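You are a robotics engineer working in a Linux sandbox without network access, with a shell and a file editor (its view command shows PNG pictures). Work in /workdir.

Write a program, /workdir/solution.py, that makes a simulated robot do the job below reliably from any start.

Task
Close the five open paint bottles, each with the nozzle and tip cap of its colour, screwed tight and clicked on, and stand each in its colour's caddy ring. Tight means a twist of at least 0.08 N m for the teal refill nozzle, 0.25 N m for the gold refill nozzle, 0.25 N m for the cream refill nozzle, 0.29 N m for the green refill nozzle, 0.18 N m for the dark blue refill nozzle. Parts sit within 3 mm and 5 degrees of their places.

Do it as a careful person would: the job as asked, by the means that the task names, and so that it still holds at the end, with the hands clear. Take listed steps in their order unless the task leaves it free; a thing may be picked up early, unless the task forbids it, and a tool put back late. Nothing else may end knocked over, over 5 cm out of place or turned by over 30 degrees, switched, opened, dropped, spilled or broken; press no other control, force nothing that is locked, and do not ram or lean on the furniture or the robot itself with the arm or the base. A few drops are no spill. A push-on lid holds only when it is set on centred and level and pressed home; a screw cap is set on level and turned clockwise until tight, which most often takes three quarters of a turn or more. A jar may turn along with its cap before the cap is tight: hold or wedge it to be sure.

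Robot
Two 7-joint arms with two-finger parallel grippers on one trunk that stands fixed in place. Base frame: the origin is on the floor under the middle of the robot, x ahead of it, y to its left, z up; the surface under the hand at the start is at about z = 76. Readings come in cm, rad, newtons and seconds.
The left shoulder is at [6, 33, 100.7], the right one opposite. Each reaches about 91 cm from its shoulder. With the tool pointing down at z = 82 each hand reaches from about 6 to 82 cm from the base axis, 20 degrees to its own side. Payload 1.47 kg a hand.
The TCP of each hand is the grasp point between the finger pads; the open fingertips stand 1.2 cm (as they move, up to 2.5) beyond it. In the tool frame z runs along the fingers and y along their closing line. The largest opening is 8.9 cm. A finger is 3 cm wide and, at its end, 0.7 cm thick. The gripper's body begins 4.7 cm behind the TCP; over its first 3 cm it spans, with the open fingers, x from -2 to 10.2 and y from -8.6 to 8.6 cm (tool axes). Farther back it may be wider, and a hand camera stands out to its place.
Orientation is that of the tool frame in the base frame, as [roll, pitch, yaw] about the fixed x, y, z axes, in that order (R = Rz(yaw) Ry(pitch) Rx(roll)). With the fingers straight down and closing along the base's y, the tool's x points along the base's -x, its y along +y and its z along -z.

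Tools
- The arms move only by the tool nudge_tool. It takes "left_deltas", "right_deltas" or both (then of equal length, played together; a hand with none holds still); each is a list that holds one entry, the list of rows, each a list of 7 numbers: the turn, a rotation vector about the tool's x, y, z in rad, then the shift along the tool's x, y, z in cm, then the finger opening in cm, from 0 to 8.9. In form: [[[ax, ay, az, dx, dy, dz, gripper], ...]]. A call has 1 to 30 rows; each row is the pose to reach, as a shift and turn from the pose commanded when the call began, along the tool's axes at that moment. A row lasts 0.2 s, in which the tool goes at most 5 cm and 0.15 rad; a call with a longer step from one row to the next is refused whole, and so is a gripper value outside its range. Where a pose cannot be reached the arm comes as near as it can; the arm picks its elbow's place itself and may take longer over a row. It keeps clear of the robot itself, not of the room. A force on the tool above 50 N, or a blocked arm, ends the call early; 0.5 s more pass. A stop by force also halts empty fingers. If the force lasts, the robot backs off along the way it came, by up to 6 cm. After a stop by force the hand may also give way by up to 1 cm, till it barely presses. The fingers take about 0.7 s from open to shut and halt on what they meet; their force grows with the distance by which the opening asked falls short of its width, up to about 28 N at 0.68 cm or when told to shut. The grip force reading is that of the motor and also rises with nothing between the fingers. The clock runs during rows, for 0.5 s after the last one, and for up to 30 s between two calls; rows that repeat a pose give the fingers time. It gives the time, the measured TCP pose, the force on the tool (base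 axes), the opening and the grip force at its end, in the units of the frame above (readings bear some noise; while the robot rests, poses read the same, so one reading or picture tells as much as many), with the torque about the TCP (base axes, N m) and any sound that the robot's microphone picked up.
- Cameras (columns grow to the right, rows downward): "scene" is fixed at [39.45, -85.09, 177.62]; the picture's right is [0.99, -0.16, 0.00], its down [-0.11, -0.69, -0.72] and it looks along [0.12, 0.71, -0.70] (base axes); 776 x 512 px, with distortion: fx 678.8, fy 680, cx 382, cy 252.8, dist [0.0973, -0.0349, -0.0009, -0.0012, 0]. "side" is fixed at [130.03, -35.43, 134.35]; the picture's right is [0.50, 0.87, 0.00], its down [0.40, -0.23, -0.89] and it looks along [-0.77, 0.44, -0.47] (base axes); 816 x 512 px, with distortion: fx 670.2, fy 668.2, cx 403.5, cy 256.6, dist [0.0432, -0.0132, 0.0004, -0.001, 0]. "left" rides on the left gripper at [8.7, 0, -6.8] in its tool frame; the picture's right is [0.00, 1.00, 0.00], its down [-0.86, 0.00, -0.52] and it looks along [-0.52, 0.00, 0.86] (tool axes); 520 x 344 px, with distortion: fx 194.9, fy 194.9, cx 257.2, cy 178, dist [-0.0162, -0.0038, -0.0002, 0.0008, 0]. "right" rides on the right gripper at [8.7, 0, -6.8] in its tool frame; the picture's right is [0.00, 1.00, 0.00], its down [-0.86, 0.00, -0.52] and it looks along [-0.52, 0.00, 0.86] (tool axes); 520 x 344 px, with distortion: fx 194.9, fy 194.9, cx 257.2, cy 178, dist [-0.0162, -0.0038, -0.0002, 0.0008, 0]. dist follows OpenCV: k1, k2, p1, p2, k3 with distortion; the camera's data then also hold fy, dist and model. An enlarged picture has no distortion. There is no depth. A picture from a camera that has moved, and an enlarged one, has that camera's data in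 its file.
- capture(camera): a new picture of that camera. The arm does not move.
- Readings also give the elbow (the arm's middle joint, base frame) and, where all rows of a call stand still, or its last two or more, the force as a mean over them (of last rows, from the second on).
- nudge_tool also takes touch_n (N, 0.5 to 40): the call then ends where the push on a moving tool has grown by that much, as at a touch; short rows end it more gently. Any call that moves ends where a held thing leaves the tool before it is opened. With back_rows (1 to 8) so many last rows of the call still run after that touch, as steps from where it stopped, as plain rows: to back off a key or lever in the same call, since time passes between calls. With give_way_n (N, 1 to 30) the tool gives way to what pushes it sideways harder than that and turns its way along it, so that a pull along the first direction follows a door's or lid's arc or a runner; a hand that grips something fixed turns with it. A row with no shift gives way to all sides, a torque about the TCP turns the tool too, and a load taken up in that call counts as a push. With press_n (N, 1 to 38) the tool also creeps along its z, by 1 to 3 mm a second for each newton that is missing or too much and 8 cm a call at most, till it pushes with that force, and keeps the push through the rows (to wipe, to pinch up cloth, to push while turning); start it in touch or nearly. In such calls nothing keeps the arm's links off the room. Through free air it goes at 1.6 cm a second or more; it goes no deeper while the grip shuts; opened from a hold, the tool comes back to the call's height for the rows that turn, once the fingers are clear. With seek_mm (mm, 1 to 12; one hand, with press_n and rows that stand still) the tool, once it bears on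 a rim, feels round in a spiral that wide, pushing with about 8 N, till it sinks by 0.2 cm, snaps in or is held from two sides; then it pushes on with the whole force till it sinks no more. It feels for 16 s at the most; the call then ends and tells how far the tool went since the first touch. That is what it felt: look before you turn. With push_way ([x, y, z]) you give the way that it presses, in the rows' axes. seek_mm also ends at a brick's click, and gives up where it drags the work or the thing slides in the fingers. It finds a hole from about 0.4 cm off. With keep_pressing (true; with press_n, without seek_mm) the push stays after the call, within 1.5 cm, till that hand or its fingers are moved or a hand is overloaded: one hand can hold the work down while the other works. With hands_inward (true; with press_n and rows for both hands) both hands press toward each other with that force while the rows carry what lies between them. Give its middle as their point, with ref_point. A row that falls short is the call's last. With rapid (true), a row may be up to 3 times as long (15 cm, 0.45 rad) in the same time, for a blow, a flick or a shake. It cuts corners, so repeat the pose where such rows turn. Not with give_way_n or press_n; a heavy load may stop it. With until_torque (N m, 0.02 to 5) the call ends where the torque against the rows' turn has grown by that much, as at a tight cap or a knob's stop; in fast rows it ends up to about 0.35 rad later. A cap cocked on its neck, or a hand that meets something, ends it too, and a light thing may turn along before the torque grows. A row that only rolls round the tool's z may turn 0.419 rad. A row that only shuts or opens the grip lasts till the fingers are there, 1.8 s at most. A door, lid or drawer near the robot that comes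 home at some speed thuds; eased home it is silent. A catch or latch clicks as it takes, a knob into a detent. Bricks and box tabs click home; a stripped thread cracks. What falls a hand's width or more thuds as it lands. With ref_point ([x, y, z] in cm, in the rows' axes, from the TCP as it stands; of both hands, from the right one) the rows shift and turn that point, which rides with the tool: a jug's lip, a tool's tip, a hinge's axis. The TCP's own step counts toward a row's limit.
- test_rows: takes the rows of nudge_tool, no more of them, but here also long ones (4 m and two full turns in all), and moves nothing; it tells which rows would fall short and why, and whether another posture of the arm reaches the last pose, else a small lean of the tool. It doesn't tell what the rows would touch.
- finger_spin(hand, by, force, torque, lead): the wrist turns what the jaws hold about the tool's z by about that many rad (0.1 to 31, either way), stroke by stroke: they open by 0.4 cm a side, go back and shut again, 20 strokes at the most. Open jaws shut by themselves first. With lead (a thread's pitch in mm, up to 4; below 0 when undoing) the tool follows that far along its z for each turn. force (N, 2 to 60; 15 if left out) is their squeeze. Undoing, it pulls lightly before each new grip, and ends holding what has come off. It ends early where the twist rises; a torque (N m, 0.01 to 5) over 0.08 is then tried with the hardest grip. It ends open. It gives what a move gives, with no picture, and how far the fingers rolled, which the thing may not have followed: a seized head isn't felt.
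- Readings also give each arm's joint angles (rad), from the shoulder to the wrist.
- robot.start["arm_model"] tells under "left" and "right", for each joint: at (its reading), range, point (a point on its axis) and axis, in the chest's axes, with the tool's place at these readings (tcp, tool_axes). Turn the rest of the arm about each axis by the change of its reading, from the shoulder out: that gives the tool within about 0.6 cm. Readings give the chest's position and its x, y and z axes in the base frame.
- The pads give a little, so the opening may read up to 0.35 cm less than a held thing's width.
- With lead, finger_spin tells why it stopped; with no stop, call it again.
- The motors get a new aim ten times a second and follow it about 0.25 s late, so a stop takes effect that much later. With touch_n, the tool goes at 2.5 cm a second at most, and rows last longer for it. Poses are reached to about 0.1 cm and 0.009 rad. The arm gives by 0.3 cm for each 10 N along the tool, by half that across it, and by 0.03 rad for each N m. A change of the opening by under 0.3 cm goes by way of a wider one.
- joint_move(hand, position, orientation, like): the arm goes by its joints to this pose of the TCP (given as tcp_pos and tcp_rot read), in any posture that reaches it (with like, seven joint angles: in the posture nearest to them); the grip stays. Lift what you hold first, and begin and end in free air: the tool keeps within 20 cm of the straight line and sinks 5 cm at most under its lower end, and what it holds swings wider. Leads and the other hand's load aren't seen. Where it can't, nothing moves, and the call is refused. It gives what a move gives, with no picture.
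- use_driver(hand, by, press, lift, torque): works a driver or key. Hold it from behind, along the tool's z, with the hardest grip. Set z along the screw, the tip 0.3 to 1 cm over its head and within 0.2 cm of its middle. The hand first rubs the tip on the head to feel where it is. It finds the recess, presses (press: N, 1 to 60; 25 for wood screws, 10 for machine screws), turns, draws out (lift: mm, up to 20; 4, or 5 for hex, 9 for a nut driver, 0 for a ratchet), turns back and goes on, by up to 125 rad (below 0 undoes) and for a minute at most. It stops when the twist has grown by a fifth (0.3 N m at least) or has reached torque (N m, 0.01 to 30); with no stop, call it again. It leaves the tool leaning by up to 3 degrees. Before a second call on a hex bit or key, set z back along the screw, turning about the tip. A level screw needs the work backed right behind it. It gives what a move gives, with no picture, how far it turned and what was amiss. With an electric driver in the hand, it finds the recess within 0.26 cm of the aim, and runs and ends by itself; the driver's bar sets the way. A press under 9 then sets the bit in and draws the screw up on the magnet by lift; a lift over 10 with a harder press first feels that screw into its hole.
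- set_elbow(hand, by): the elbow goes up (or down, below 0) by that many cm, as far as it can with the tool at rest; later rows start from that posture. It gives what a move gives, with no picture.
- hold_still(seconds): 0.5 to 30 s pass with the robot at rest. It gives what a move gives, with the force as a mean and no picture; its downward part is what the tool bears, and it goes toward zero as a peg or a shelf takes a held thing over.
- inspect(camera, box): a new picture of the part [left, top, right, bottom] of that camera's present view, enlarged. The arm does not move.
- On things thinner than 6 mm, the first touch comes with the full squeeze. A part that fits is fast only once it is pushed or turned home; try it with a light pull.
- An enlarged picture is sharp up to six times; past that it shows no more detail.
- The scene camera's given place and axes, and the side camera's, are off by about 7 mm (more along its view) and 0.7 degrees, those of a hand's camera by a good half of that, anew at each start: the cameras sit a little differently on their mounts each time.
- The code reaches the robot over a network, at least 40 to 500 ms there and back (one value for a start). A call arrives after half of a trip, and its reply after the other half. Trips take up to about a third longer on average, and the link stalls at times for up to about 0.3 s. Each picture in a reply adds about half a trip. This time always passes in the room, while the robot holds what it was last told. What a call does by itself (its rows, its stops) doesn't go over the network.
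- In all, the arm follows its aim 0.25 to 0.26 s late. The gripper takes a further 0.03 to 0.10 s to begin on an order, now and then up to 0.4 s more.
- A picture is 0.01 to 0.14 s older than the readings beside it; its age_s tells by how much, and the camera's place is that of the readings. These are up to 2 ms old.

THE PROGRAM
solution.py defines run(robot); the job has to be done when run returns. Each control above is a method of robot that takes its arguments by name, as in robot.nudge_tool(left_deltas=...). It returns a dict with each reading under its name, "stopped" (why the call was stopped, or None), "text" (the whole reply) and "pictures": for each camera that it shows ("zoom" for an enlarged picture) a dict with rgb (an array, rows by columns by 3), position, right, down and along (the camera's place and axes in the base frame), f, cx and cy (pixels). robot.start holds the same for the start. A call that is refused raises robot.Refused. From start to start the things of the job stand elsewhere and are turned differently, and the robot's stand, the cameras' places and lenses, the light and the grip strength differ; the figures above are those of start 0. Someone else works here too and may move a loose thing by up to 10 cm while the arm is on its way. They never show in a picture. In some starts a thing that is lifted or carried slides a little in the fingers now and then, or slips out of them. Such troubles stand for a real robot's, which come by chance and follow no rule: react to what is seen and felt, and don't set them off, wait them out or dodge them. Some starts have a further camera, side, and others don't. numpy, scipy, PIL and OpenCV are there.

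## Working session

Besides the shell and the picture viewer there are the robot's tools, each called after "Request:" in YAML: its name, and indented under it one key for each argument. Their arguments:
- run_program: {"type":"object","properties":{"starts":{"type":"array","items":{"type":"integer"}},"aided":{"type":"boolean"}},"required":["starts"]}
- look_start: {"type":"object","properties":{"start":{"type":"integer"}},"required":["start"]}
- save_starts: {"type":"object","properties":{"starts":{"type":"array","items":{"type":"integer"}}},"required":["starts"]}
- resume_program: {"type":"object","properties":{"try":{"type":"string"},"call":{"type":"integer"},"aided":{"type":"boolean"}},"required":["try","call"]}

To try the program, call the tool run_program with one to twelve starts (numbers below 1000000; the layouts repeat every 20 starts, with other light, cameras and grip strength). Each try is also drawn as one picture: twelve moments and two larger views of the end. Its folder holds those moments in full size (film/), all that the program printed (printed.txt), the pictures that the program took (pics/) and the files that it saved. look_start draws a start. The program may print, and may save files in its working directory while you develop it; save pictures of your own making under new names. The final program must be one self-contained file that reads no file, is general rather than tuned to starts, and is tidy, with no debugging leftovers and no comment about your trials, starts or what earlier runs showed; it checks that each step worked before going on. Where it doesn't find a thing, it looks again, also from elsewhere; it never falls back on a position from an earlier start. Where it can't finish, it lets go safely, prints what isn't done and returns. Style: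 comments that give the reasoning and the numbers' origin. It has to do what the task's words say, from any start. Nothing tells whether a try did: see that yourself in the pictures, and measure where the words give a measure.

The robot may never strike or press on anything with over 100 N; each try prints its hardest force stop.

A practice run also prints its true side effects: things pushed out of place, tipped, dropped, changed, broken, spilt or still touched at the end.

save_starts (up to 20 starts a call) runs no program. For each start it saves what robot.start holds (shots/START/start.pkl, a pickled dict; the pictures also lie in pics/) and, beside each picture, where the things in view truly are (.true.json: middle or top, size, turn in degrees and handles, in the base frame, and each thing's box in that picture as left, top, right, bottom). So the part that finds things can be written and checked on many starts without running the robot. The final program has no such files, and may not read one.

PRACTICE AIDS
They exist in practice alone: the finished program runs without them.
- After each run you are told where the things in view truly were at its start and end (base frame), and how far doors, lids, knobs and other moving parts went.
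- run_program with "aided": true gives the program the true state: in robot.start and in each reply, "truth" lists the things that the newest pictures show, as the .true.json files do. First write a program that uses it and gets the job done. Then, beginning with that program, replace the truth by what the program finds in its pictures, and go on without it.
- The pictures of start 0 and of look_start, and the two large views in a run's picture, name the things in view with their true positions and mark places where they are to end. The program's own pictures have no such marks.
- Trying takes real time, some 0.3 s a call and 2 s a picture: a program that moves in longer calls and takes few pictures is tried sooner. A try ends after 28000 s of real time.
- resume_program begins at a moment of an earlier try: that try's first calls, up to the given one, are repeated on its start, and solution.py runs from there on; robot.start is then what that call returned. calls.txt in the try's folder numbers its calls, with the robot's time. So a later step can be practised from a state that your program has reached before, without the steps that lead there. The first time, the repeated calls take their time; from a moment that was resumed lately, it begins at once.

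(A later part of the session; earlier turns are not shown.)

Request:
run_program:
  starts: [620,625,629,631,639,622,626,632,634,636]
  aided: true

```text
start 620: the program ran to its end; ended at 1792 s after 927 calls; force stops 0; side effects: none; picture: runs/021_start620/film.png
truly, at the start (base frame, cm): bottle caddy middle [69.4, 15.6, 79.0], turned 105.0 degrees; teal refill bottle middle [56.0, 22.1, 82.9], turned -92.0 degrees; gold refill bottle middle [64.5, 53.0, 82.9], turned -89.0 degrees; cream refill bottle middle [72.3, 37.0, 82.9], turned 41.0 degrees; green refill bottle middle [44.6, 27.9, 82.9], turned 81.0 degrees; dark blue refill bottle middle [43.5, 38.3, 82.9], turned -29.0 degrees; teal refill nozzle middle [42.0, 0.9, 78.9], turned -135.0 degrees; teal tip cap middle [46.2, -27.2, 77.1], turned 78.0 degrees; gold refill nozzle middle [65.9, -17.1, 78.9], turned -105.0 degrees; gold tip cap middle [53.9, -13.6, 77.9], turned 42.0 degrees; cream refill nozzle middle [72.1, -13.1, 78.9], turned -113.0 degrees; cream tip cap middle [42.8, -24.3, 77.1], turned 93.0 degrees; green refill nozzle middle [56.1, -18.0, 78.9], turned -137.0 degrees; green tip cap middle [48.1, 21.7, 77.9], turned -177.0 degrees; dark blue refill nozzle middle [58.7, 13.7, 78.9], turned 145.0 degrees; dark blue tip cap middle [47.0, 1.2, 78.7], turned -12.0 degrees
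truly, at the end (base frame, cm): bottle caddy middle [69.4, 15.6, 79.0], turned 105.0 degrees; teal refill bottle middle [72.6, 4.0, 84.1], turned -160.0 degrees; gold refill bottle middle [71.0, 9.8, 84.1], turned -84.0 degrees; cream refill bottle middle [69.5, 15.5, 84.1], turned 22.0 degrees; green refill bottle middle [67.9, 21.5, 84.1], turned 136.0 degrees; dark blue refill bottle middle [66.3, 27.2, 84.1], turned 7.0 degrees; teal refill nozzle middle [72.6, 4.0, 91.2], turned -8.0 degrees; teal tip cap middle [72.6, 4.0, 92.8], turned 160.0 degrees; gold refill nozzle middle [71.0, 9.8, 91.2], turned 154.0 degrees; gold tip cap middle [71.0, 9.8, 92.8], turned 62.0 degrees; cream refill nozzle middle [69.5, 15.5, 91.2], turned 75.0 degrees; cream tip cap middle [69.5, 15.5, 92.8], turned 179.0 degrees; green refill nozzle middle [67.9, 21.5, 91.2], turned -119.0 degrees; green tip cap middle [67.9, 21.5, 92.8], turned -118.0 degrees; dark blue refill nozzle middle [66.3, 27.2, 91.2], turned 33.0 degrees; dark blue tip cap middle [66.3, 27.2, 92.8], turned 84.0 degrees
All five bottles are closed and in their rings.
calls 927 real 2827 cpu 237

start 625: the program ran to its end; ended at 3517 s after 2146 calls; force stops 3, the hardest at 59 N; side effects: refill teal on the floor; refill teal nozzle on the floor; refill teal tip on the floor; picture: runs/021_start625/film.png
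truly, at the start (base frame, cm): bottle caddy middle [62.2, 6.1, 79.0], turned -90.0 degrees; teal refill bottle middle [46.8, 12.0, 82.9], turned -95.0 degrees; gold refill bottle middle [68.1, 39.8, 82.9], turned -80.0 degrees; cream refill bottle middle [66.1, 31.4, 82.9], turned -122.0 degrees; green refill bottle middle [55.8, 41.4, 82.9], turned 103.0 degrees; dark blue refill bottle middle [37.7, 5.8, 82.9], turned 56.0 degrees; teal refill nozzle middle [48.1, -12.0, 78.9], turned -161.0 degrees; teal tip cap middle [41.1, -1.8, 77.9], turned 44.0 degrees; gold refill nozzle middle [66.2, -30.9, 78.9], turned 108.0 degrees; gold tip cap middle [54.8, -24.8, 77.9], turned -157.0 degrees; cream refill nozzle middle [61.5, -13.8, 78.9], turned 26.0 degrees; cream tip cap middle [44.5, -18.3, 78.7], turned -8.0 degrees; green refill nozzle middle [55.8, -1.1, 78.9], turned -7.0 degrees; green tip cap middle [45.0, 0.7, 77.9], turned 118.0 degrees; dark blue refill nozzle middle [51.5, -39.5, 78.1], turned -73.0 degrees; dark blue tip cap middle [39.8, 13.4, 77.9], turned -155.0 degrees
truly, at the end (base frame, cm): bottle caddy middle [50.0, 12.6, 79.0], turned -80.0 degrees; teal refill bottle middle [13.6, 35.8, 2.2], turned 36.0 degrees; gold refill bottle middle [48.9, 18.5, 84.1], turned -148.0 degrees; cream refill bottle middle [50.0, 12.7, 84.1], turned 101.0 degrees; green refill bottle middle [51.2, 6.7, 84.1], turned -150.0 degrees; dark blue refill bottle middle [52.1, 0.8, 84.1], turned 139.0 degrees; teal refill nozzle middle [9.4, 41.5, 2.2], turned -144.0 degrees; teal tip cap middle [25.7, -4.0, 0.6], turned 26.0 degrees; gold refill nozzle middle [48.9, 18.5, 91.2], turned -57.0 degrees; gold tip cap middle [48.9, 18.5, 92.8], turned 63.0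 degrees; cream refill nozzle middle [50.0, 12.7, 91.2], turned 118.0 degrees; cream tip cap middle [50.0, 12.7, 92.8], turned -95.0 degrees; green refill nozzle middle [51.2, 6.7, 91.2], turned 3.0 degrees; green tip cap middle [51.2, 6.7, 92.8], turned -88.0 degrees; dark blue refill nozzle middle [52.1, 0.8, 91.2], turned -104.0 degrees; dark blue tip cap middle [52.1, 0.8, 92.8], turned 130.0 degrees
teal: the teal cap is not where it should be.
teal: the teal cap is not where it should be.
gold: the teal cap is not where it should be.
gold: the fingers met something on their way to the teal cap.
dark blue: the dark blue nozzle will not go on.
While clearing up, the right arm was stopped (stopped in row 4 (right hand): the force on the tool passed its limit at 59 N (the readings are from after the stop); the commanded pose is now the measured one).
While clearing up, the right arm was stopped (stopped in row 8 (right hand): the force on the tool passed its limit at 57 N (the readings are from after the stop); the commanded pose is now the measured one).
teal: the left arm was stopped (stopped in row 22 (left hand): the force on the tool passed its limit at 53 N (the readings are from after the stop); the commanded pose is now the measured one).
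dark blue: the dark blue nozzle is not where it should be.
teal: the teal bottle is not where it should be.
teal: the teal bottle has not been found.
teal: the teal bottle has not been found.
teal: the teal bottle has not been found.
teal: the teal bottle is not where it should be.
teal: the teal bottle has not been found.
teal: the teal bottle has not been found.
Not done: the teal bottle is not in its ring; the teal cap is not clicked on.
calls 2146 real 6189 cpu 1580

start 629: the program did not end by itself; ended at 2371 s after 1315 calls; force stops 0; side effects: refill green tip on the floor; picture: runs/021_start629/film.png
truly, at the start (base frame, cm): bottle caddy middle [73.0, 5.0, 79.0], turned -90.0 degrees; teal refill bottle middle [51.8, 21.2, 82.9], turned 45.0 degrees; gold refill bottle middle [67.6, 40.3, 82.9], turned -140.0 degrees; cream refill bottle middle [75.5, 25.6, 82.9], turned 40.0 degrees; green refill bottle middle [57.2, 42.4, 82.9], turned 88.0 degrees; dark blue refill bottle middle [61.9, 5.5, 82.9], turned 53.0 degrees; teal refill nozzle middle [44.9, -4.6, 78.1], turned -29.0 degrees; teal tip cap middle [56.8, -6.3, 77.9], turned 76.0 degrees; gold refill nozzle middle [76.0, -14.6, 78.9], turned -162.0 degrees; gold tip cap middle [45.8, 5.6, 77.1], turned -104.0 degrees; cream refill nozzle middle [73.4, -19.7, 78.9], turned 127.0 degrees; cream tip cap middle [51.1, -13.4, 77.9], turned -21.0 degrees; green refill nozzle middle [62.9, -26.0, 78.9], turned 91.0 degrees; green tip cap middle [68.5, -26.6, 77.9], turned 85.0 degrees; dark blue refill nozzle middle [61.5, -17.4, 78.9], turned -5.0 degrees; dark blue tip cap middle [51.5, -35.6, 77.1], turned -41.0 degrees
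truly, at the end (base frame, cm): bottle caddy middle [73.0, 5.0, 79.0], turned -90.0 degrees; teal refill bottle middle [73.0, 17.0, 84.1], turned 78.0 degrees; gold refill bottle middle [73.1, 11.0, 84.1], turned -126.0 degrees; cream refill bottle middle [73.1, 5.0, 84.1], turned 73.0 degrees; green refill bottle middle [54.9, 5.1, 82.9], turned 29.0 degrees; dark blue refill bottle middle [73.0, -7.1, 84.1], turned 76.0 degrees; teal refill nozzle middle [73.0, 17.0, 91.2], turned -78.0 degrees; teal tip cap middle [73.0, 17.0, 92.8], turned 32.0 degrees; gold refill nozzle middle [73.1, 11.0, 91.2], turned 63.0 degrees; gold tip cap middle [73.1, 11.0, 92.8], turned -60.0 degrees; cream refill nozzle middle [73.1, 5.0, 91.2], turned 37.0 degrees; cream tip cap middle [73.1, 5.0, 92.8], turned -17.0 degrees; green refill nozzle middle [54.9, 5.1, 90.0], turned -49.0 degrees; green tip cap middle [45.7, 13.7, 0.6], turned -87.0 degrees; dark blue refill nozzle middle [73.0, -7.1, 91.2], turned 140.0 degrees; dark blue tip cap middle [73.0, -7.1, 92.8], turned 46.0 degrees
dark blue: there is no way to carry the dark blue cap on.
teal: the teal nozzle slipped in the fingers.
green: the green cap cannot be moved.
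green: the green cap cannot be moved.
green: the green cap cannot be moved.
green: the green cap cannot be moved.
green: the green cap cannot be moved.

start 631: the program ran to its end; ended at 2062 s after 919 calls; force stops 0; side effects: none; picture: runs/021_start631/film.png
truly, at the start (base frame, cm): bottle caddy middle [70.1, -2.6, 79.0], turned 86.0 degrees; teal refill bottle middle [44.4, 3.3, 82.9], turned 4.0 degrees; gold refill bottle middle [64.2, 36.6, 82.9], turned -48.0 degrees; cream refill bottle middle [73.8, 17.0, 82.9], turned 93.0 degrees; green refill bottle middle [62.9, 25.1, 82.9], turned 98.0 degrees; dark blue refill bottle middle [53.5, 6.2, 82.9], turned -84.0 degrees; teal refill nozzle middle [61.3, -5.6, 78.9], turned -74.0 degrees; teal tip cap middle [61.9, -11.0, 77.9], turned -10.0 degrees; gold refill nozzle middle [65.4, -37.7, 78.9], turned -4.0 degrees; gold tip cap middle [47.8, -39.7, 77.1], turned -35.0 degrees; cream refill nozzle middle [64.1, -31.3, 78.9], turned 89.0 degrees; cream tip cap middle [41.7, -38.9, 77.1], turned 67.0 degrees; green refill nozzle middle [61.0, -48.1, 78.1], turned 134.0 degrees; green tip cap middle [56.8, 12.0, 77.9], turned 120.0 degrees; dark blue refill nozzle middle [60.3, -42.9, 78.1], turned 164.0 degrees; dark blue tip cap middle [42.1, -4.2, 77.9], turned 123.0 degrees
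truly, at the end (base frame, cm): bottle caddy middle [70.1, -2.6, 79.0], turned 86.0 degrees; teal refill bottle middle [69.4, -14.7, 84.1], turned -12.0 degrees; gold refill bottle middle [69.6, -8.6, 84.1], turned -157.0 degrees; cream refill bottle middle [70.1, -2.7, 84.1], turned -53.0 degrees; green refill bottle middle [70.5, 3.4, 84.1], turned 56.0 degrees; dark blue refill bottle middle [70.9, 9.4, 84.1], turned -37.0 degrees; teal refill nozzle middle [69.4, -14.7, 91.2], turned 104.0 degrees; teal tip cap middle [69.4, -14.7, 92.8], turned 17.0 degrees; gold refill nozzle middle [69.6, -8.6, 91.2], turned -178.0 degrees; gold tip cap middle [69.6, -8.6, 92.8], turned 51.0 degrees; cream refill nozzle middle [70.1, -2.7, 91.2], turned -110.0 degrees; cream tip cap middle [70.1, -2.7, 92.8], turned -166.0 degrees; green refill nozzle middle [70.5, 3.4, 91.2], turned -82.0 degrees; green tip cap middle [70.5, 3.4, 92.8], turned 108.0 degrees; dark blue refill nozzle middle [70.9, 9.4, 91.2], turned 47.0 degrees; dark blue tip cap middle [70.9, 9.4, 92.8], turned 121.0 degrees
cream: the cream cap is the other way round.
All five bottles are closed and in their rings.
calls 919 real 3283 cpu 299

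start 639: the program ran to its end; ended at 1950 s after 966 calls; force stops 0; side effects: none; picture: runs/021_start639/film.png
truly, at the start (base frame, cm): bottle caddy middle [67.2, 17.3, 79.0], turned 90.0 degrees; teal refill bottle middle [55.9, 9.0, 82.9], turned -96.0 degrees; gold refill bottle middle [72.1, 52.4, 82.9], turned 154.0 degrees; cream refill bottle middle [73.9, 38.2, 82.9], turned -150.0 degrees; green refill bottle middle [46.5, 37.7, 82.9], turned 0.0 degrees; dark blue refill bottle middle [53.9, 53.8, 82.9], turned 82.0 degrees; teal refill nozzle middle [58.3, 14.1, 78.9], turned 170.0 degrees; teal tip cap middle [54.9, -18.0, 77.9], turned -45.0 degrees; gold refill nozzle middle [75.8, -13.7, 78.9], turned -80.0 degrees; gold tip cap middle [46.1, -2.0, 77.9], turned 50.0 degrees; cream refill nozzle middle [74.5, -5.0, 78.9], turned 129.0 degrees; cream tip cap middle [49.7, -26.0, 77.1], turned 2.0 degrees; green refill nozzle middle [40.3, 6.6, 78.1], turned -53.0 degrees; green tip cap middle [57.5, -7.0, 77.9], turned 142.0 degrees; dark blue refill nozzle middle [60.8, -15.6, 78.9], turned 9.0 degrees; dark blue tip cap middle [49.7, 14.6, 77.9], turned 150.0 degrees
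truly, at the end (base frame, cm): bottle caddy middle [67.2, 17.3, 79.0], turned 90.0 degrees; teal refill bottle middle [67.1, 5.4, 84.1], turned -98.0 degrees; gold refill bottle middle [67.2, 11.4, 84.1], turned -117.0 degrees; cream refill bottle middle [67.3, 17.4, 84.1], turned -164.0 degrees; green refill bottle middle [67.1, 23.4, 84.1], turned -7.0 degrees; dark blue refill bottle middle [67.2, 29.3, 84.1], turned 57.0 degrees; teal refill nozzle middle [67.1, 5.4, 91.2], turned -42.0 degrees; teal tip cap middle [67.1, 5.4, 92.8], turned 14.0 degrees; gold refill nozzle middle [67.2, 11.4, 91.2], turned -138.0 degrees; gold tip cap middle [67.2, 11.4, 92.8], turned 126.0 degrees; cream refill nozzle middle [67.3, 17.4, 91.2], turned -42.0 degrees; cream tip cap middle [67.3, 17.4, 92.8], turned 126.0 degrees; green refill nozzle middle [67.1, 23.4, 91.2], turned -162.0 degrees; green tip cap middle [67.1, 23.4, 92.8], turned 79.0 degrees; dark blue refill nozzle middle [67.2, 29.3, 91.2], turned 120.0 degrees; dark blue tip cap middle [67.2, 29.3, 92.8], turned 172.0 degrees
All five bottles are closed and in their rings.
calls 966 real 2916 cpu 232

start 622: the program ran to its end; ended at 1758 s after 894 calls; force stops 0; side effects: none; picture: runs/021_start622/film.png
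truly, at the start (base frame, cm): bottle caddy middle [66.5, 11.0, 79.0], turned 99.0 degrees; teal refill bottle middle [40.7, 18.2, 82.9], turned -76.0 degrees; gold refill bottle middle [69.9, 47.2, 82.9], turned -82.0 degrees; cream refill bottle middle [62.9, 48.5, 82.9], turned 131.0 degrees; green refill bottle middle [54.8, 19.3, 82.9], turned -139.0 degrees; dark blue refill bottle middle [48.0, 58.4, 78.2], turned 177.0 degrees; teal refill nozzle middle [47.0, -36.4, 78.1], turned 76.0 degrees; teal tip cap middle [41.0, -10.0, 77.9], turned 73.0 degrees; gold refill nozzle middle [75.7, -15.8, 76.9], turned -139.0 degrees; gold tip cap middle [50.3, -14.1, 77.9], turned 7.0 degrees; cream refill nozzle middle [63.4, -14.7, 78.9], turned -92.0 degrees; cream tip cap middle [49.7, -32.1, 77.1], turned -127.0 degrees; green refill nozzle middle [48.5, 4.0, 78.9], turned 114.0 degrees; green tip cap middle [46.7, -31.6, 77.1], turned -148.0 degrees; dark blue refill nozzle middle [56.7, -29.9, 78.1], turned -79.0 degrees; dark blue tip cap middle [51.6, -8.6, 77.9], turned 148.0 degrees
truly, at the end (base frame, cm): bottle caddy middle [66.5, 11.0, 79.0], turned 99.0 degrees; teal refill bottle middle [68.3, -0.8, 84.1], turned -135.0 degrees; gold refill bottle middle [67.3, 5.1, 84.1], turned -24.0 degrees; cream refill bottle middle [66.5, 10.9, 84.1], turned 39.0 degrees; green refill bottle middle [65.6, 16.9, 84.1], turned -126.0 degrees; dark blue refill bottle middle [64.6, 22.9, 84.1], turned 77.0 degrees; teal refill nozzle middle [68.3, -0.8, 91.2], turned -13.0 degrees; teal tip cap middle [68.3, -0.8, 92.8], turned -31.0 degrees; gold refill nozzle middle [67.3, 5.1, 91.2], turned -71.0 degrees; gold tip cap middle [67.3, 5.1, 92.8], turned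 21.0 degrees; cream refill nozzle middle [66.5, 10.9, 91.2], turned 77.0 degrees; cream tip cap middle [66.5, 10.9, 92.8], turned -129.0 degrees; green refill nozzle middle [65.6, 16.9, 91.2], turned -48.0 degrees; green tip cap middle [65.6, 16.9, 92.8], turned 1.0 degrees; dark blue refill nozzle middle [64.6, 22.9, 91.2], turned -130.0 degrees; dark blue tip cap middle [64.6, 22.9, 92.8], turned -119.0 degrees
green: the fingers did not close on the green nozzle.
gold: there is no way to carry the gold nozzle on.
All five bottles are closed and in their rings.
calls 894 real 2789 cpu 237

start 626: the program ran to its end; ended at 1632 s after 766 calls; force stops 0; side effects: none; picture: runs/021_start626/film.png
truly, at the start (base frame, cm): bottle caddy middle [67.3, -4.0, 79.0], turned -89.0 degrees; teal refill bottle middle [58.2, 6.9, 82.9], turned -48.0 degrees; gold refill bottle middle [65.6, 23.0, 82.9], turned -148.0 degrees; cream refill bottle middle [73.3, 28.9, 82.9], turned -22.0 degrees; green refill bottle middle [48.0, 39.8, 78.2], turned 18.0 degrees; dark blue refill bottle middle [44.9, 10.6, 82.9], turned 171.0 degrees; teal refill nozzle middle [54.1, -41.2, 78.9], turned -125.0 degrees; teal tip cap middle [51.7, -6.1, 77.9], turned 10.0 degrees; gold refill nozzle middle [64.7, -28.9, 78.9], turned -36.0 degrees; gold tip cap middle [56.7, -19.3, 77.9], turned 58.0 degrees; cream refill nozzle middle [63.0, -40.2, 78.9], turned -71.0 degrees; cream tip cap middle [44.2, -15.4, 77.9], turned 142.0 degrees; green refill nozzle middle [57.4, -1.1, 78.9], turned 166.0 degrees; green tip cap middle [56.5, -10.3, 77.9], turned 157.0 degrees; dark blue refill nozzle middle [44.5, -4.9, 78.9], turned -17.0 degrees; dark blue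 tip cap middle [44.7, -31.9, 77.9], turned 86.0 degrees
truly, at the end (base frame, cm): bottle caddy middle [67.3, -4.0, 79.0], turned -89.0 degrees; teal refill bottle middle [67.1, 8.1, 84.1], turned -65.0 degrees; gold refill bottle middle [67.2, 2.0, 84.1], turned -167.0 degrees; cream refill bottle middle [67.4, -4.1, 84.1], turned -18.0 degrees; green refill bottle middle [67.5, -10.0, 84.1], turned 169.0 degrees; dark blue refill bottle middle [67.5, -16.1, 84.1], turned 131.0 degrees; teal refill nozzle middle [67.1, 8.1, 91.2], turned -8.0 degrees; teal tip cap middle [67.1, 8.1, 92.8], turned 20.0 degrees; gold refill nozzle middle [67.2, 2.0, 91.2], turned -154.0 degrees; gold tip cap middle [67.2, 2.0, 92.8], turned 112.0 degrees; cream refill nozzle middle [67.4, -4.1, 91.2], turned 122.0 degrees; cream tip cap middle [67.4, -4.1, 92.8], turned 42.0 degrees; green refill nozzle middle [67.5, -10.0, 91.2], turned -55.0 degrees; green tip cap middle [67.5, -10.0, 92.8], turned 85.0 degrees; dark blue refill nozzle middle [67.5, -16.1, 91.2], turned 110.0 degrees; dark blue tip cap middle [67.5, -16.1, 92.8], turned 166.0 degrees
All five bottles are closed and in their rings.
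calls 766 real 2460 cpu 142

start 632: the program ran to its end; ended at 2638 s after 1588 calls; force stops 0; side effects: none; picture: runs/021_start632/film.png
truly, at the start (base frame, cm): bottle caddy middle [64.1, -5.2, 79.0], turned -91.0 degrees; teal refill bottle middle [56.0, 25.6, 82.9], turned -81.0 degrees; gold refill bottle middle [65.3, 30.9, 82.9], turned -82.0 degrees; cream refill bottle middle [69.3, 23.7, 82.9], turned -30.0 degrees; green refill bottle middle [48.3, 29.3, 82.9], turned 147.0 degrees; dark blue refill bottle middle [55.7, -7.5, 82.9], turned -94.0 degrees; teal refill nozzle middle [34.3, -34.1, 78.1], turned 73.0 degrees; teal tip cap middle [49.3, -3.1, 77.9], turned 118.0 degrees; gold refill nozzle middle [65.3, -33.3, 78.9], turned -167.0 degrees; gold tip cap middle [43.9, 6.3, 77.9], turned 74.0 degrees; cream refill nozzle middle [76.8, -11.2, 76.9], turned -84.0 degrees; cream tip cap middle [55.5, -38.3, 77.9], turned 61.0 degrees; green refill nozzle middle [49.2, -39.1, 78.9], turned -77.0 degrees; green tip cap middle [56.5, 1.2, 77.9], turned 92.0 degrees; dark blue refill nozzle middle [50.8, -16.6, 78.9], turned -134.0 degrees; dark blue tip cap middle [38.4, -29.0, 77.9], turned -144.0 degrees
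truly, at the end (base frame, cm): bottle caddy middle [64.1, -5.2, 79.0], turned -91.0 degrees; teal refill bottle middle [64.4, 6.8, 84.1], turned -154.0 degrees; gold refill bottle middle [64.3, 0.9, 84.1], turned -171.0 degrees; cream refill bottle middle [51.1, 11.0, 82.9], turned 136.0 degrees; green refill bottle middle [63.9, -11.2, 84.1], turned -78.0 degrees; dark blue refill bottle middle [63.8, -17.2, 84.1], turned -76.0 degrees; teal refill nozzle middle [64.4, 6.8, 91.2], turned -45.0 degrees; teal tip cap middle [64.4, 6.8, 92.8], turned 60.0 degrees; gold refill nozzle middle [64.3, 0.9, 91.2], turned 116.0 degrees; gold tip cap middle [64.3, 0.9, 92.8], turned 90.0 degrees; cream refill nozzle middle [76.8, -11.2, 76.9], turned -84.0 degrees; cream tip cap middle [55.5, -38.3, 77.9], turned 61.0 degrees; green refill nozzle middle [63.9, -11.2, 91.2], turned 172.0 degrees; green tip cap middle [63.9, -11.2, 92.8], turned -77.0 degrees; dark blue refill nozzle middle [63.8, -17.2, 91.2], turned 1.0 degrees; dark blue tip cap middle [63.8, -17.2, 92.8], turned -140.0 degrees
dark blue: the fingers did not close on the dark blue nozzle.
green: the cream nozzle is not where it should be.
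cream: the cream nozzle cannot be moved.
gold: the gold nozzle slipped in the fingers.
cream: the cream nozzle cannot be moved.
cream: the cream nozzle cannot be moved.
cream: the cream nozzle cannot be moved.
cream: the cream nozzle cannot be moved.
cream: the cream nozzle cannot be moved.
cream: the cream nozzle cannot be moved.
cream: the fingers did not close on the cream nozzle.
cream: the cream nozzle has not been found.
cream: the cream nozzle cannot be moved.
Not done: the cream bottle is not in its ring; the cream nozzle is not screwed on; the cream cap is not clicked on.
calls 1588 real 4007 cpu 706

start 634: the program ran to its end; ended at 1736 s after 895 calls; force stops 0; side effects: none; picture: runs/021_start634/film.png
truly, at the start (base frame, cm): bottle caddy middle [73.8, -1.4, 79.0], turned 90.0 degrees; teal refill bottle middle [49.5, 47.8, 78.2], turned -175.0 degrees; gold refill bottle middle [69.7, 29.5, 82.9], turned -36.0 degrees; cream refill bottle middle [68.7, 44.3, 78.2], turned 166.0 degrees; green refill bottle middle [42.9, 9.9, 82.9], turned -34.0 degrees; dark blue refill bottle middle [48.6, 19.8, 82.9], turned 159.0 degrees; teal refill nozzle middle [62.7, -22.3, 78.9], turned -9.0 degrees; teal tip cap middle [56.2, -16.1, 77.9], turned 22.0 degrees; gold refill nozzle middle [67.0, -43.6, 76.9], turned 51.0 degrees; gold tip cap middle [49.7, 12.1, 77.9], turned -128.0 degrees; cream refill nozzle middle [69.1, -32.5, 78.9], turned -44.0 degrees; cream tip cap middle [43.4, -32.1, 77.9], turned -135.0 degrees; green refill nozzle middle [62.4, 9.9, 78.9], turned -2.0 degrees; green tip cap middle [50.7, -9.9, 77.9], turned 149.0 degrees; dark blue refill nozzle middle [45.5, -6.0, 78.9], turned -170.0 degrees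; dark blue tip cap middle [54.3, -12.8, 77.9], turned -11.0 degrees
truly, at the end (base frame, cm): bottle caddy middle [73.8, -1.4, 79.0], turned 89.0 degrees; teal refill bottle middle [73.8, -13.4, 84.1], turned -58.0 degrees; gold refill bottle middle [73.9, -7.4, 84.1], turned -93.0 degrees; cream refill bottle middle [73.8, -1.4, 84.1], turned -28.0 degrees; green refill bottle middle [73.9, 4.6, 84.1], turned -70.0 degrees; dark blue refill bottle middle [73.9, 10.5, 84.1], turned -131.0 degrees; teal refill nozzle middle [73.8, -13.4, 91.2], turned -165.0 degrees; teal tip cap middle [73.8, -13.4, 92.8], turned 77.0 degrees; gold refill nozzle middle [73.9, -7.4, 91.2], turned -95.0 degrees; gold tip cap middle [73.9, -7.4, 92.8], turned -154.0 degrees; cream refill nozzle middle [73.8, -1.4, 91.2], turned 99.0 degrees; cream tip cap middle [73.8, -1.4, 92.8], turned 167.0 degrees; green refill nozzle middle [73.9, 4.6, 91.2], turned 152.0 degrees; green tip cap middle [73.9, 4.6, 92.8], turned 126.0 degrees; dark blue refill nozzle middle [73.9, 10.5, 91.2], turned 134.0 degrees; dark blue tip cap middle [73.9, 10.5, 92.8], turned 167.0 degrees
teal: the fingers did not close on the teal nozzle.
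All five bottles are closed and in their rings.
calls 895 real 2682 cpu 199

start 636: the program ran to its end; ended at 2012 s after 911 calls; force stops 0; side effects: none; picture: runs/021_start636/film.png
truly, at the start (base frame, cm): bottle caddy middle [58.0, 10.0, 79.0], turned -90.0 degrees; teal refill bottle middle [32.1, 21.5, 82.9], turned 4.0 degrees; gold refill bottle middle [60.9, 32.5, 82.9], turned 133.0 degrees; cream refill bottle middle [66.9, 41.2, 82.6], turned -116.0 degrees; green refill bottle middle [39.4, 22.6, 82.9], turned -65.0 degrees; dark blue refill bottle middle [32.2, 37.2, 82.9], turned -14.0 degrees; teal refill nozzle middle [35.6, -35.3, 78.1], turned -42.0 degrees; teal tip cap middle [36.0, 8.2, 77.9], turned -70.0 degrees; gold refill nozzle middle [53.1, -21.1, 78.9], turned 4.0 degrees; gold tip cap middle [44.6, 23.9, 77.9], turned -81.0 degrees; cream refill nozzle middle [56.7, -27.1, 78.9], turned -169.0 degrees; cream tip cap middle [33.0, -0.2, 77.9], turned 83.0 degrees; green refill nozzle middle [51.5, -34.2, 78.1], turned -34.0 degrees; green tip cap middle [30.8, -25.4, 77.1], turned 16.0 degrees; dark blue refill nozzle middle [47.6, -6.1, 78.9], turned -65.0 degrees; dark blue tip cap middle [52.4, -14.3, 77.9], turned -152.0 degrees
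truly, at the end (base frame, cm): bottle caddy middle [58.0, 10.0, 79.0], turned -90.0 degrees; teal refill bottle middle [58.0, 22.0, 84.1], turned -25.0 degrees; gold refill bottle middle [58.0, 16.0, 84.1], turned 96.0 degrees; cream refill bottle middle [58.0, 9.9, 84.1], turned 115.0 degrees; green refill bottle middle [58.0, 4.0, 84.1], turned -17.0 degrees; dark blue refill bottle middle [58.0, -2.1, 84.1], turned -6.0 degrees; teal refill nozzle middle [58.0, 22.0, 91.2], turned -76.0 degrees; teal tip cap middle [58.0, 22.0, 92.8], turned -66.0 degrees; gold refill nozzle middle [58.0, 16.0, 91.2], turned -161.0 degrees; gold tip cap middle [58.0, 16.0, 92.8], turned -102.0 degrees; cream refill nozzle middle [58.0, 9.9, 91.2], turned 27.0 degrees; cream tip cap middle [58.0, 9.9, 92.8], turned 6.0 degrees; green refill nozzle middle [58.0, 4.0, 91.2], turned 115.0 degrees; green tip cap middle [58.0, 4.0, 92.8], turned -11.0 degrees; dark blue refill nozzle middle [58.0, -2.1, 91.2], turned 111.0 degrees; dark blue tip cap middle [58.0, -2.1, 92.8], turned -129.0 degrees
cream: the cream bottle is not where it should be.
All five bottles are closed and in their rings.
calls 911 real 2886 cpu 166
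```

```bash
cd /workdir; for s in 620 625 629 631 639; do echo "== $s"; grep SETUP runs/021_start$s/log.txt | sed "s/'name.*'centre'//; s/'size[^]]*], //; s/'foot_top.*}//" | cut -c1-170; done; echo; tail -12 runs/021_start629/log.txt | cut -c1-200; tail -3 runs/021_start629/calls.txt | cut -c1-200; ls -la runs/021_start629 | head -40
```

```text
== 620
SETUP [('strip', 1, 0), ('base', -1, 30), ('strip', -1, 0)]
SETUP dropped teal cap {: [53.5, 0.4, 77.4], 'yaw': 9.0, 'tilt': 88,  dist 3.5124934051782843
SETUP pushed teal cap {: [53.3, 0.4, 77.4], 'yaw': 5.0, 'tilt': 90,  dist 3.31251053966348 step yaw 90.75
SETUP dropped gold cap {: [65.0, 4.6, 77.4], 'yaw': -157.0, 'tilt': 88,  dist 3.463312932601389
SETUP pushed gold cap {: [65.0, 4.6, 77.4], 'yaw': -159.0, 'tilt': 88,  dist 3.463312932601389 step yaw 104.86258510013006
SETUP dropped green cap {: [42.7, -8.9, 77.4], 'yaw': -174.0, 'tilt': 88,  dist 3.8083145714345013
SETUP pushed green cap {: [42.8, -9.0, 77.4], 'yaw': -175.0, 'tilt': 88,  dist 3.709632098234241 step yaw 90.75
SETUP done
== 625
SETUP [('strip', 1, 35), ('base', -1, 0), ('mat', -1, 0)]
SETUP dropped gold cap {: [48.4, -27.7, 77.4], 'yaw': 156.0, 'tilt': 88,  dist 3.1273955572302206
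SETUP pushed gold cap {: [47.8, -27.4, 77.4], 'yaw': 158.0, 'tilt': 90,  dist 2.5287102615832024 step yaw 90.25000000000001
SETUP dropped green cap {: [54.8, -8.3, 77.4], 'yaw': 173.0, 'tilt': 90,  dist 3.705143794011616
SETUP pushed green cap {: [54.8, -8.3, 77.4], 'yaw': 174.0, 'tilt': 90,  dist 3.705143794011616 step yaw -89.69803031152628
SETUP dropped teal cap {: [25.7, -4.0, 0.6], 'yaw': 26.0, 'tilt': 90,  dist 10.612413756814654
SETUP done
== 629
SETUP [('strip', -1, 10), ('mat', -1, 30), ('base', -1, 0)]
SETUP dropped dark blue cap {: [48.9, -28.9, 77.4], 'yaw': 15.0, 'tilt': 90,  dist 3.2191860465116307
SETUP pushed dark blue cap {: [49.9, -28.7, 77.4], 'yaw': -165.0, 'tilt': 90,  dist 2.2191860465116307 step yaw 89.99999999999999
SETUP dropped green cap {: [45.7, 13.7, 0.6], 'yaw': -87.0, 'tilt': 88,  dist 1.134786641929203
SETUP pushed green cap {: [45.7, 13.7, 0.6], 'yaw': -87.0, 'tilt': 88,  dist 1.134786641929203 step yaw 89.99999999999999
SETUP dropped teal cap {: [66.0, -9.3, 77.4], 'yaw': -174.0, 'tilt': 90,  dist 3.2680183754532766
SETUP pushed teal cap {: [66.0, -9.4, 77.4], 'yaw': -175.0, 'tilt': 90,  dist 3.2682154407631088 step yaw -89.88708982150122
SETUP done
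== 631
SETUP [('strip', 1, 20), ('base', -1, 10), ('strip', -1, 50)]
SETUP dropped dark blue cap {: [54.4, -13.4, 77.4], 'yaw': -8.0, 'tilt': 88,  dist 3.4299999999999216
SETUP pushed dark blue cap {: [54.3, -13.3, 77.4], 'yaw': -10.0, 'tilt': 90,  dist 3.32999999999992 step yaw 89.99999999999999
SETUP dropped teal cap {: [62.0, -16.9, 77.4], 'yaw': -175.0, 'tilt': 88,  dist 3.463210043160867
SETUP pushed teal cap {: [62.1, -16.9, 77.4], 'yaw': -176.0, 'tilt': 88,  dist 3.363444950486699 step yaw 86.07200466680814
SETUP dropped cream cap {: [43.7, -29.1, 77.4], 'yaw': -143.0, 'tilt': 90,  dist 3.67000000000008
SETUP pushed cream cap {: [44.4, -28.6, 77.4], 'yaw': -143.0, 'tilt': 88,  dist 2.9700000000000846 step yaw 89.99999999999999
SETUP done
== 639
SETUP [('strip', 1, 0), ('base', -1, 45), ('mat', -1, 15)]
SETUP trouble the fingers did not close on the cream cap
SETUP dropped gold cap {: [59.6, 31.8, 77.4], 'yaw': -145.0, 'tilt': 90,  dist 3.9354009211112215
SETUP pushed gold cap {: [59.7, 31.8, 77.4], 'yaw': -146.0, 'tilt': 90,  dist 3.8354015211015713 step yaw 89.80152309425968
SETUP dropped green cap {: [41.4, 18.0, 76.6], 'yaw': 25.0, 'tilt': 90,  dist 3.3032277710110876
SETUP pushed green cap {: [41.3, 18.0, 76.6], 'yaw': 26.0, 'tilt': 88,  dist 3.403227771011089 step yaw 89.99999999999999
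SETUP done

    cream bottle [73.11  4.95 78.  ] b 1.38 err [ 0.01 -0.05 -0.02] tilt 0.0/0 age 0
    green bottle [54.91  5.01 76.8 ] b 2.23 err [ 0.01 -0.09 -0.02] tilt 0.0/0 age 0
    dark blue bottle [73.07 -7.19 78.  ] b 1.37 err [ 0.07 -0.09 -0.02] tilt 0.0/0 age 0
    green cap [66.18 56.11 81.21] b 0.91 err [20.17 41.86 81.51] tilt 35.5/88 age 0
    teal ring [73.03 16.96 78.  ] b 1.10 
    gold ring [72.99 10.93 78.  ] b 0.70 
    cream ring [73.02  4.91 78.  ] b 1.05 
    green ring [73.08 -1.12 78.  ] b 1.94 
    dark blue ring [73.03 -7.09 78.  ] b 0.60 
> do green (3738)
 > fit_on green cap (3738)
  > shift green cap (3772)
1313 2365.0 s inspect
1314 2369.2 s nudge_tool
1315 2371.0 s joint_move
total 54776
drwxr-xr-x   5 agent agent    4096 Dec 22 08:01 .
drwxr-xr-x 112 agent agent    4096 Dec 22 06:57 ..
-rw-r--r--   1 agent agent   29609 Jan  1  1970 calls.txt
drwxr-xr-x   2 agent agent    4096 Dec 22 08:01 film
-rw-r--r--   1 agent agent 1477618 Jan  1  1970 film.png
-rw-r--r--   1 agent agent  150854 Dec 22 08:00 log.txt
drwxr-xr-x   2 agent agent    4096 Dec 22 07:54 m
drwxr-xr-x   2 agent agent   36864 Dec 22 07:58 pics
-rw-r--r--   1 agent agent     294 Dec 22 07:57 printed.txt
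-rw-r--r--   1 agent agent  138874 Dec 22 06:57 solution.py
-rw-r--r--   1 agent agent 5250257 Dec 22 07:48 survey1020.pkl
-rw-r--r--   1 agent agent 5204721 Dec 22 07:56 survey1232.pkl
-rw-r--r--   1 agent agent 5231840 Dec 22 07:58 survey1315.pkl
-rw-r--r--   1 agent agent 5326548 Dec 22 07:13 survey242.pkl
-rw-r--r--   1 agent agent 5283784 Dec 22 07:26 survey487.pkl
-rw-r--r--   1 agent agent 5270163 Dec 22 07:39 survey795.pkl
-rw-r--r--   1 agent agent 2430253 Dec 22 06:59 survey82.pkl
-rw-r--r--   1 agent agent 2885524 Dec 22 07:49 world1020.pkl
-rw-r--r--   1 agent agent 2885108 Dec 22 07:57 world1232.pkl
-rw-r--r--   1 agent agent 2885108 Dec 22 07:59 world1315.pkl
-rw-r--r--   1 agent agent 2885906 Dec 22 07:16 world242.pkl
-rw-r--r--   1 agent agent 2885792 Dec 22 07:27 world487.pkl
-rw-r--r--   1 agent agent 2885682 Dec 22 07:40 world795.pkl
-rw-r--r--   1 agent agent 2885447 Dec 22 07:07 world82.pkl
```

```bash
cd /workdir; grep -n "TROUBLE\|> survey\|cream nozzle \[\|cream nozzle LOST\|> do \|cream nozzle moved" runs/021_start632/log.txt | cut -c1-170; grep -h "^runs\|bottle" /tmp/oa.txt /tmp/oc.txt | paste - - | cut -c6-200 | tail -n +16
```

```text
2:> survey (0)
48:    cream nozzle [ 75.08 -11.48  77.62] b 1.32 err [ 0.21  0.09 -0.03] tilt 111.0/111 age 0
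61:> do teal (411)
239:> do dark blue (842)
253:    TROUBLE the fingers did not close on the dark blue nozzle
269:> survey (873)
314:    cream nozzle [ 75.07 -11.48  77.64] b 1.51 err [ 0.21  0.02 -0.01] tilt 111.1/111 age 0
326:> do green (1073)
470:     M31 cream nozzle moved [0. 0. 0.] turn 0.0 rate 0.02/0.3 err [ 0.21  0.02 -0.01] tilt 111.1/111 age 0
471:     TROUBLE the cream nozzle is not where it should be
484:> survey (1386)
529:    cream nozzle [ 75.06 -11.47  77.62] b 1.00 err [ 0.19  0.05 -0.04] tilt 111.3/111 age 0
539:> do green (1557)
586:> do cream (1691)
589:   TROUBLE the cream nozzle cannot be moved
597:> do gold (1695)
646:   TROUBLE the gold nozzle slipped in the fingers
660:> survey (1772)
705:    cream nozzle [ 75.01 -11.48  77.64] b 0.42 err [ 0.14  0.05 -0.01] tilt 110.7/111 age 0
715:> do gold (1939)
895:> do dark blue (2300)
1091:> do cream (2647)
1094:   TROUBLE the cream nozzle cannot be moved
1102:> survey (2650)
1145:    cream nozzle [ 75.07 -11.5   77.66] b 0.41 err [ 0.18  0.13 -0.  ] tilt 111.4/111 age 0
1152:> do cream (2807)
1155:   TROUBLE the cream nozzle cannot be moved
1163:> survey (2810)
1208:    cream nozzle [ 76.37 -46.78  77.66] b 0.47 err [  0.49 -37.31   0.01] tilt 110.8/111 age 0
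1215:> do cream (2975)
1218:   TROUBLE the cream nozzle cannot be moved
1226:> survey (2976)
1270:    cream nozzle [ 76.33 -47.    77.66] b 0.33 err [  0.77 -37.32   0.01] tilt 110.7/111 age 0
1277:> do cream (3149)
1280:   TROUBLE the cream nozzle cannot be moved
1288:> survey (3151)
1332:    cream nozzle [86.67 70.9  77.66] b 0.46 err [10.95 83.74  0.02] tilt 110.7/111 age 0
1339:> do cream (3303)
1376:   TROUBLE the cream nozzle cannot be moved
1384:> survey (3368)
1429:    cream nozzle [86.45 71.04 77.25] b 0.46 err [10.42 84.17  0.04] tilt 98.5/111 age 0
1436:> do cream (3508)
1439:   TROUBLE the cream nozzle cannot be moved
1447:> survey (3512)
1490:    cream nozzle [ 66.58 -20.7   79.65] b 0.43 err [-9.73 -7.6   2.  ] tilt 111.0/111 age 0
1497:> do cream (3656)
1504:     M83 cream nozzle moved [0. 0. 0.] turn 0.0 rate 0.00/0.0 err [-9.73 -7.6   2.  ] tilt 111.0/111 age 0
1508:     TROUBLE the fingers did not close on the cream nozzle
1522:> survey (3712)
1566:    cream nozzle LOST
1573:> do cream (3833)
1574: TROUBLE the cream nozzle has not been found
1582:> survey (3833)
1626:    cream nozzle [ 64.59 -18.15  79.67] b 0.32 err [-10.65  -8.13   2.  ] tilt 111.4/111 age 0
1633:> do cream (3991)
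1636:   TROUBLE the cream nozzle cannot be moved
015_start308/survey83.pkl cpu 59	  bottle: 1.61 (e0.14)  1.50 (e0.07)  1.70 (e0.10)  1.85 (e0.13)  1.39 (e0.15)  
015_start310/survey83.pkl cpu 58	  bottle: 1.92 (e0.18)  1.57 (e0.17)  2.25 (e0.14)  2.06 (e0.07)  1.58 (e0.18)  
015_start312/survey83.pkl cpu 62	  bottle: 1.84 (e0.21)  1.58 (e0.17)  1.78 (e0.21)  1.74 (e0.24)  1.78 (e0.10)  
015_start313/survey84.pkl cpu 60	  bottle: 1.75 (e0.04)  1.73 (e0.14)  1.76 (e0.16)  1.97 (e0.04)  2.27 (e0.20 t90/90)  
015_start316/survey84.pkl cpu 55	  bottle: 1.55 (e0.18)  1.35 (e0.21)  1.76 (e0.26 t16/17)  1.62 (e0.14)  2.03 (e0.23)  
015_start317/survey82.pkl cpu 40	  bottle: 1.75 (e0.17)  1.80 (e0.33)  1.49 (e0.32)  1.76 (e0.17)  1.51 (e0.11)  
015_start318/survey82.pkl cpu 429	  bottle: 2.30 (e0.36)  2.82 (e0.44 t90/90)  2.07 (e0.25)  2.41 (e0.29)  1.74 (e0.13)  
016_start414/survey84.pkl cpu 51	  bottle: 3.01 (e0.22 t90/90)  1.56 (e0.08)  2.25 (e0.21 t91/90)  2.28 (e0.10)  1.98 (e0.09)  
016_start415/survey83.pkl cpu 31	  bottle: 1.85 (e0.14)  2.18 (e0.25 t16/16)  1.83 (e0.26)  1.87 (e0.18)  2.58 (e0.28 t90/90)  
016_start418/survey83.pkl cpu 32	  bottle: 2.33 (e0.26)  2.88 (e0.34 t90/90)  2.04 (e0.14)  2.52 (e0.18)  1.70 (e0.11)  
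016_start419/survey83.pkl cpu 45	  bottle: 1.78 (e0.16)  2.35 (e0.50)  2.30 (e0.35)  2.29 (e0.23)  2.48 (e0.32)  
020_start503/survey82.pkl cpu 51	  bottle: 1.74 (e0.16)  1.93 (e0.35)  2.02 (e0.22)  2.11 (e0.14)  1.77 (e0.20)  
020_start510/survey83.pkl cpu 469	  bottle: 1.77 (e0.26)  1.39 (e0.23)  2.08 (e0.21)  1.94 (e0.12)  1.48 (e0.11)  
020_start515/survey84.pkl cpu 108	  bottle: 1.90 (e0.14)  2.30 (e0.18 t16/16)  2.01 (e0.17)  1.89 (e0.15)  2.92 (e0.20 t90/90)  
020_start516/survey82.pkl cpu 54	  bottle: 1.52 (e0.16)  1.49 (e0.05)  1.72 (e0.05 t16/17)  1.59 (e0.13)  1.98 (e0.13)  
020_start600/survey84.pkl cpu 133	  bottle: 1.99 (e0.21)  2.27 (e0.26)  2.47 (e0.22)  1.88 (e0.18)  1.62 (e0.21)  
020_start605/survey82.pkl cpu 110	  bottle: 1.83 (e0.07)  1.43 (e0.25)  1.54 (e0.24)  2.60 (e0.24)  1.56 (e0.06)  
020_start609/survey85.pkl cpu 172	  bottle: 1.89 (e0.13)  1.61 (e0.22)  2.08 (e0.23)  2.59 (e0.20)  1.68 (e0.12)  
020_start611/survey83.pkl cpu 117	  bottle: 1.95 (e0.09)  1.80 (e0.13)  2.10 (e0.17)  2.09 (e0.16)  1.61 (e0.11)  
020_start619/survey83.pkl cpu 43	  bottle: 1.73 (e0.15)  2.32 (e0.14)  2.45 (e0.14)  2.17 (e0.17)  2.46 (e0.09)  
```

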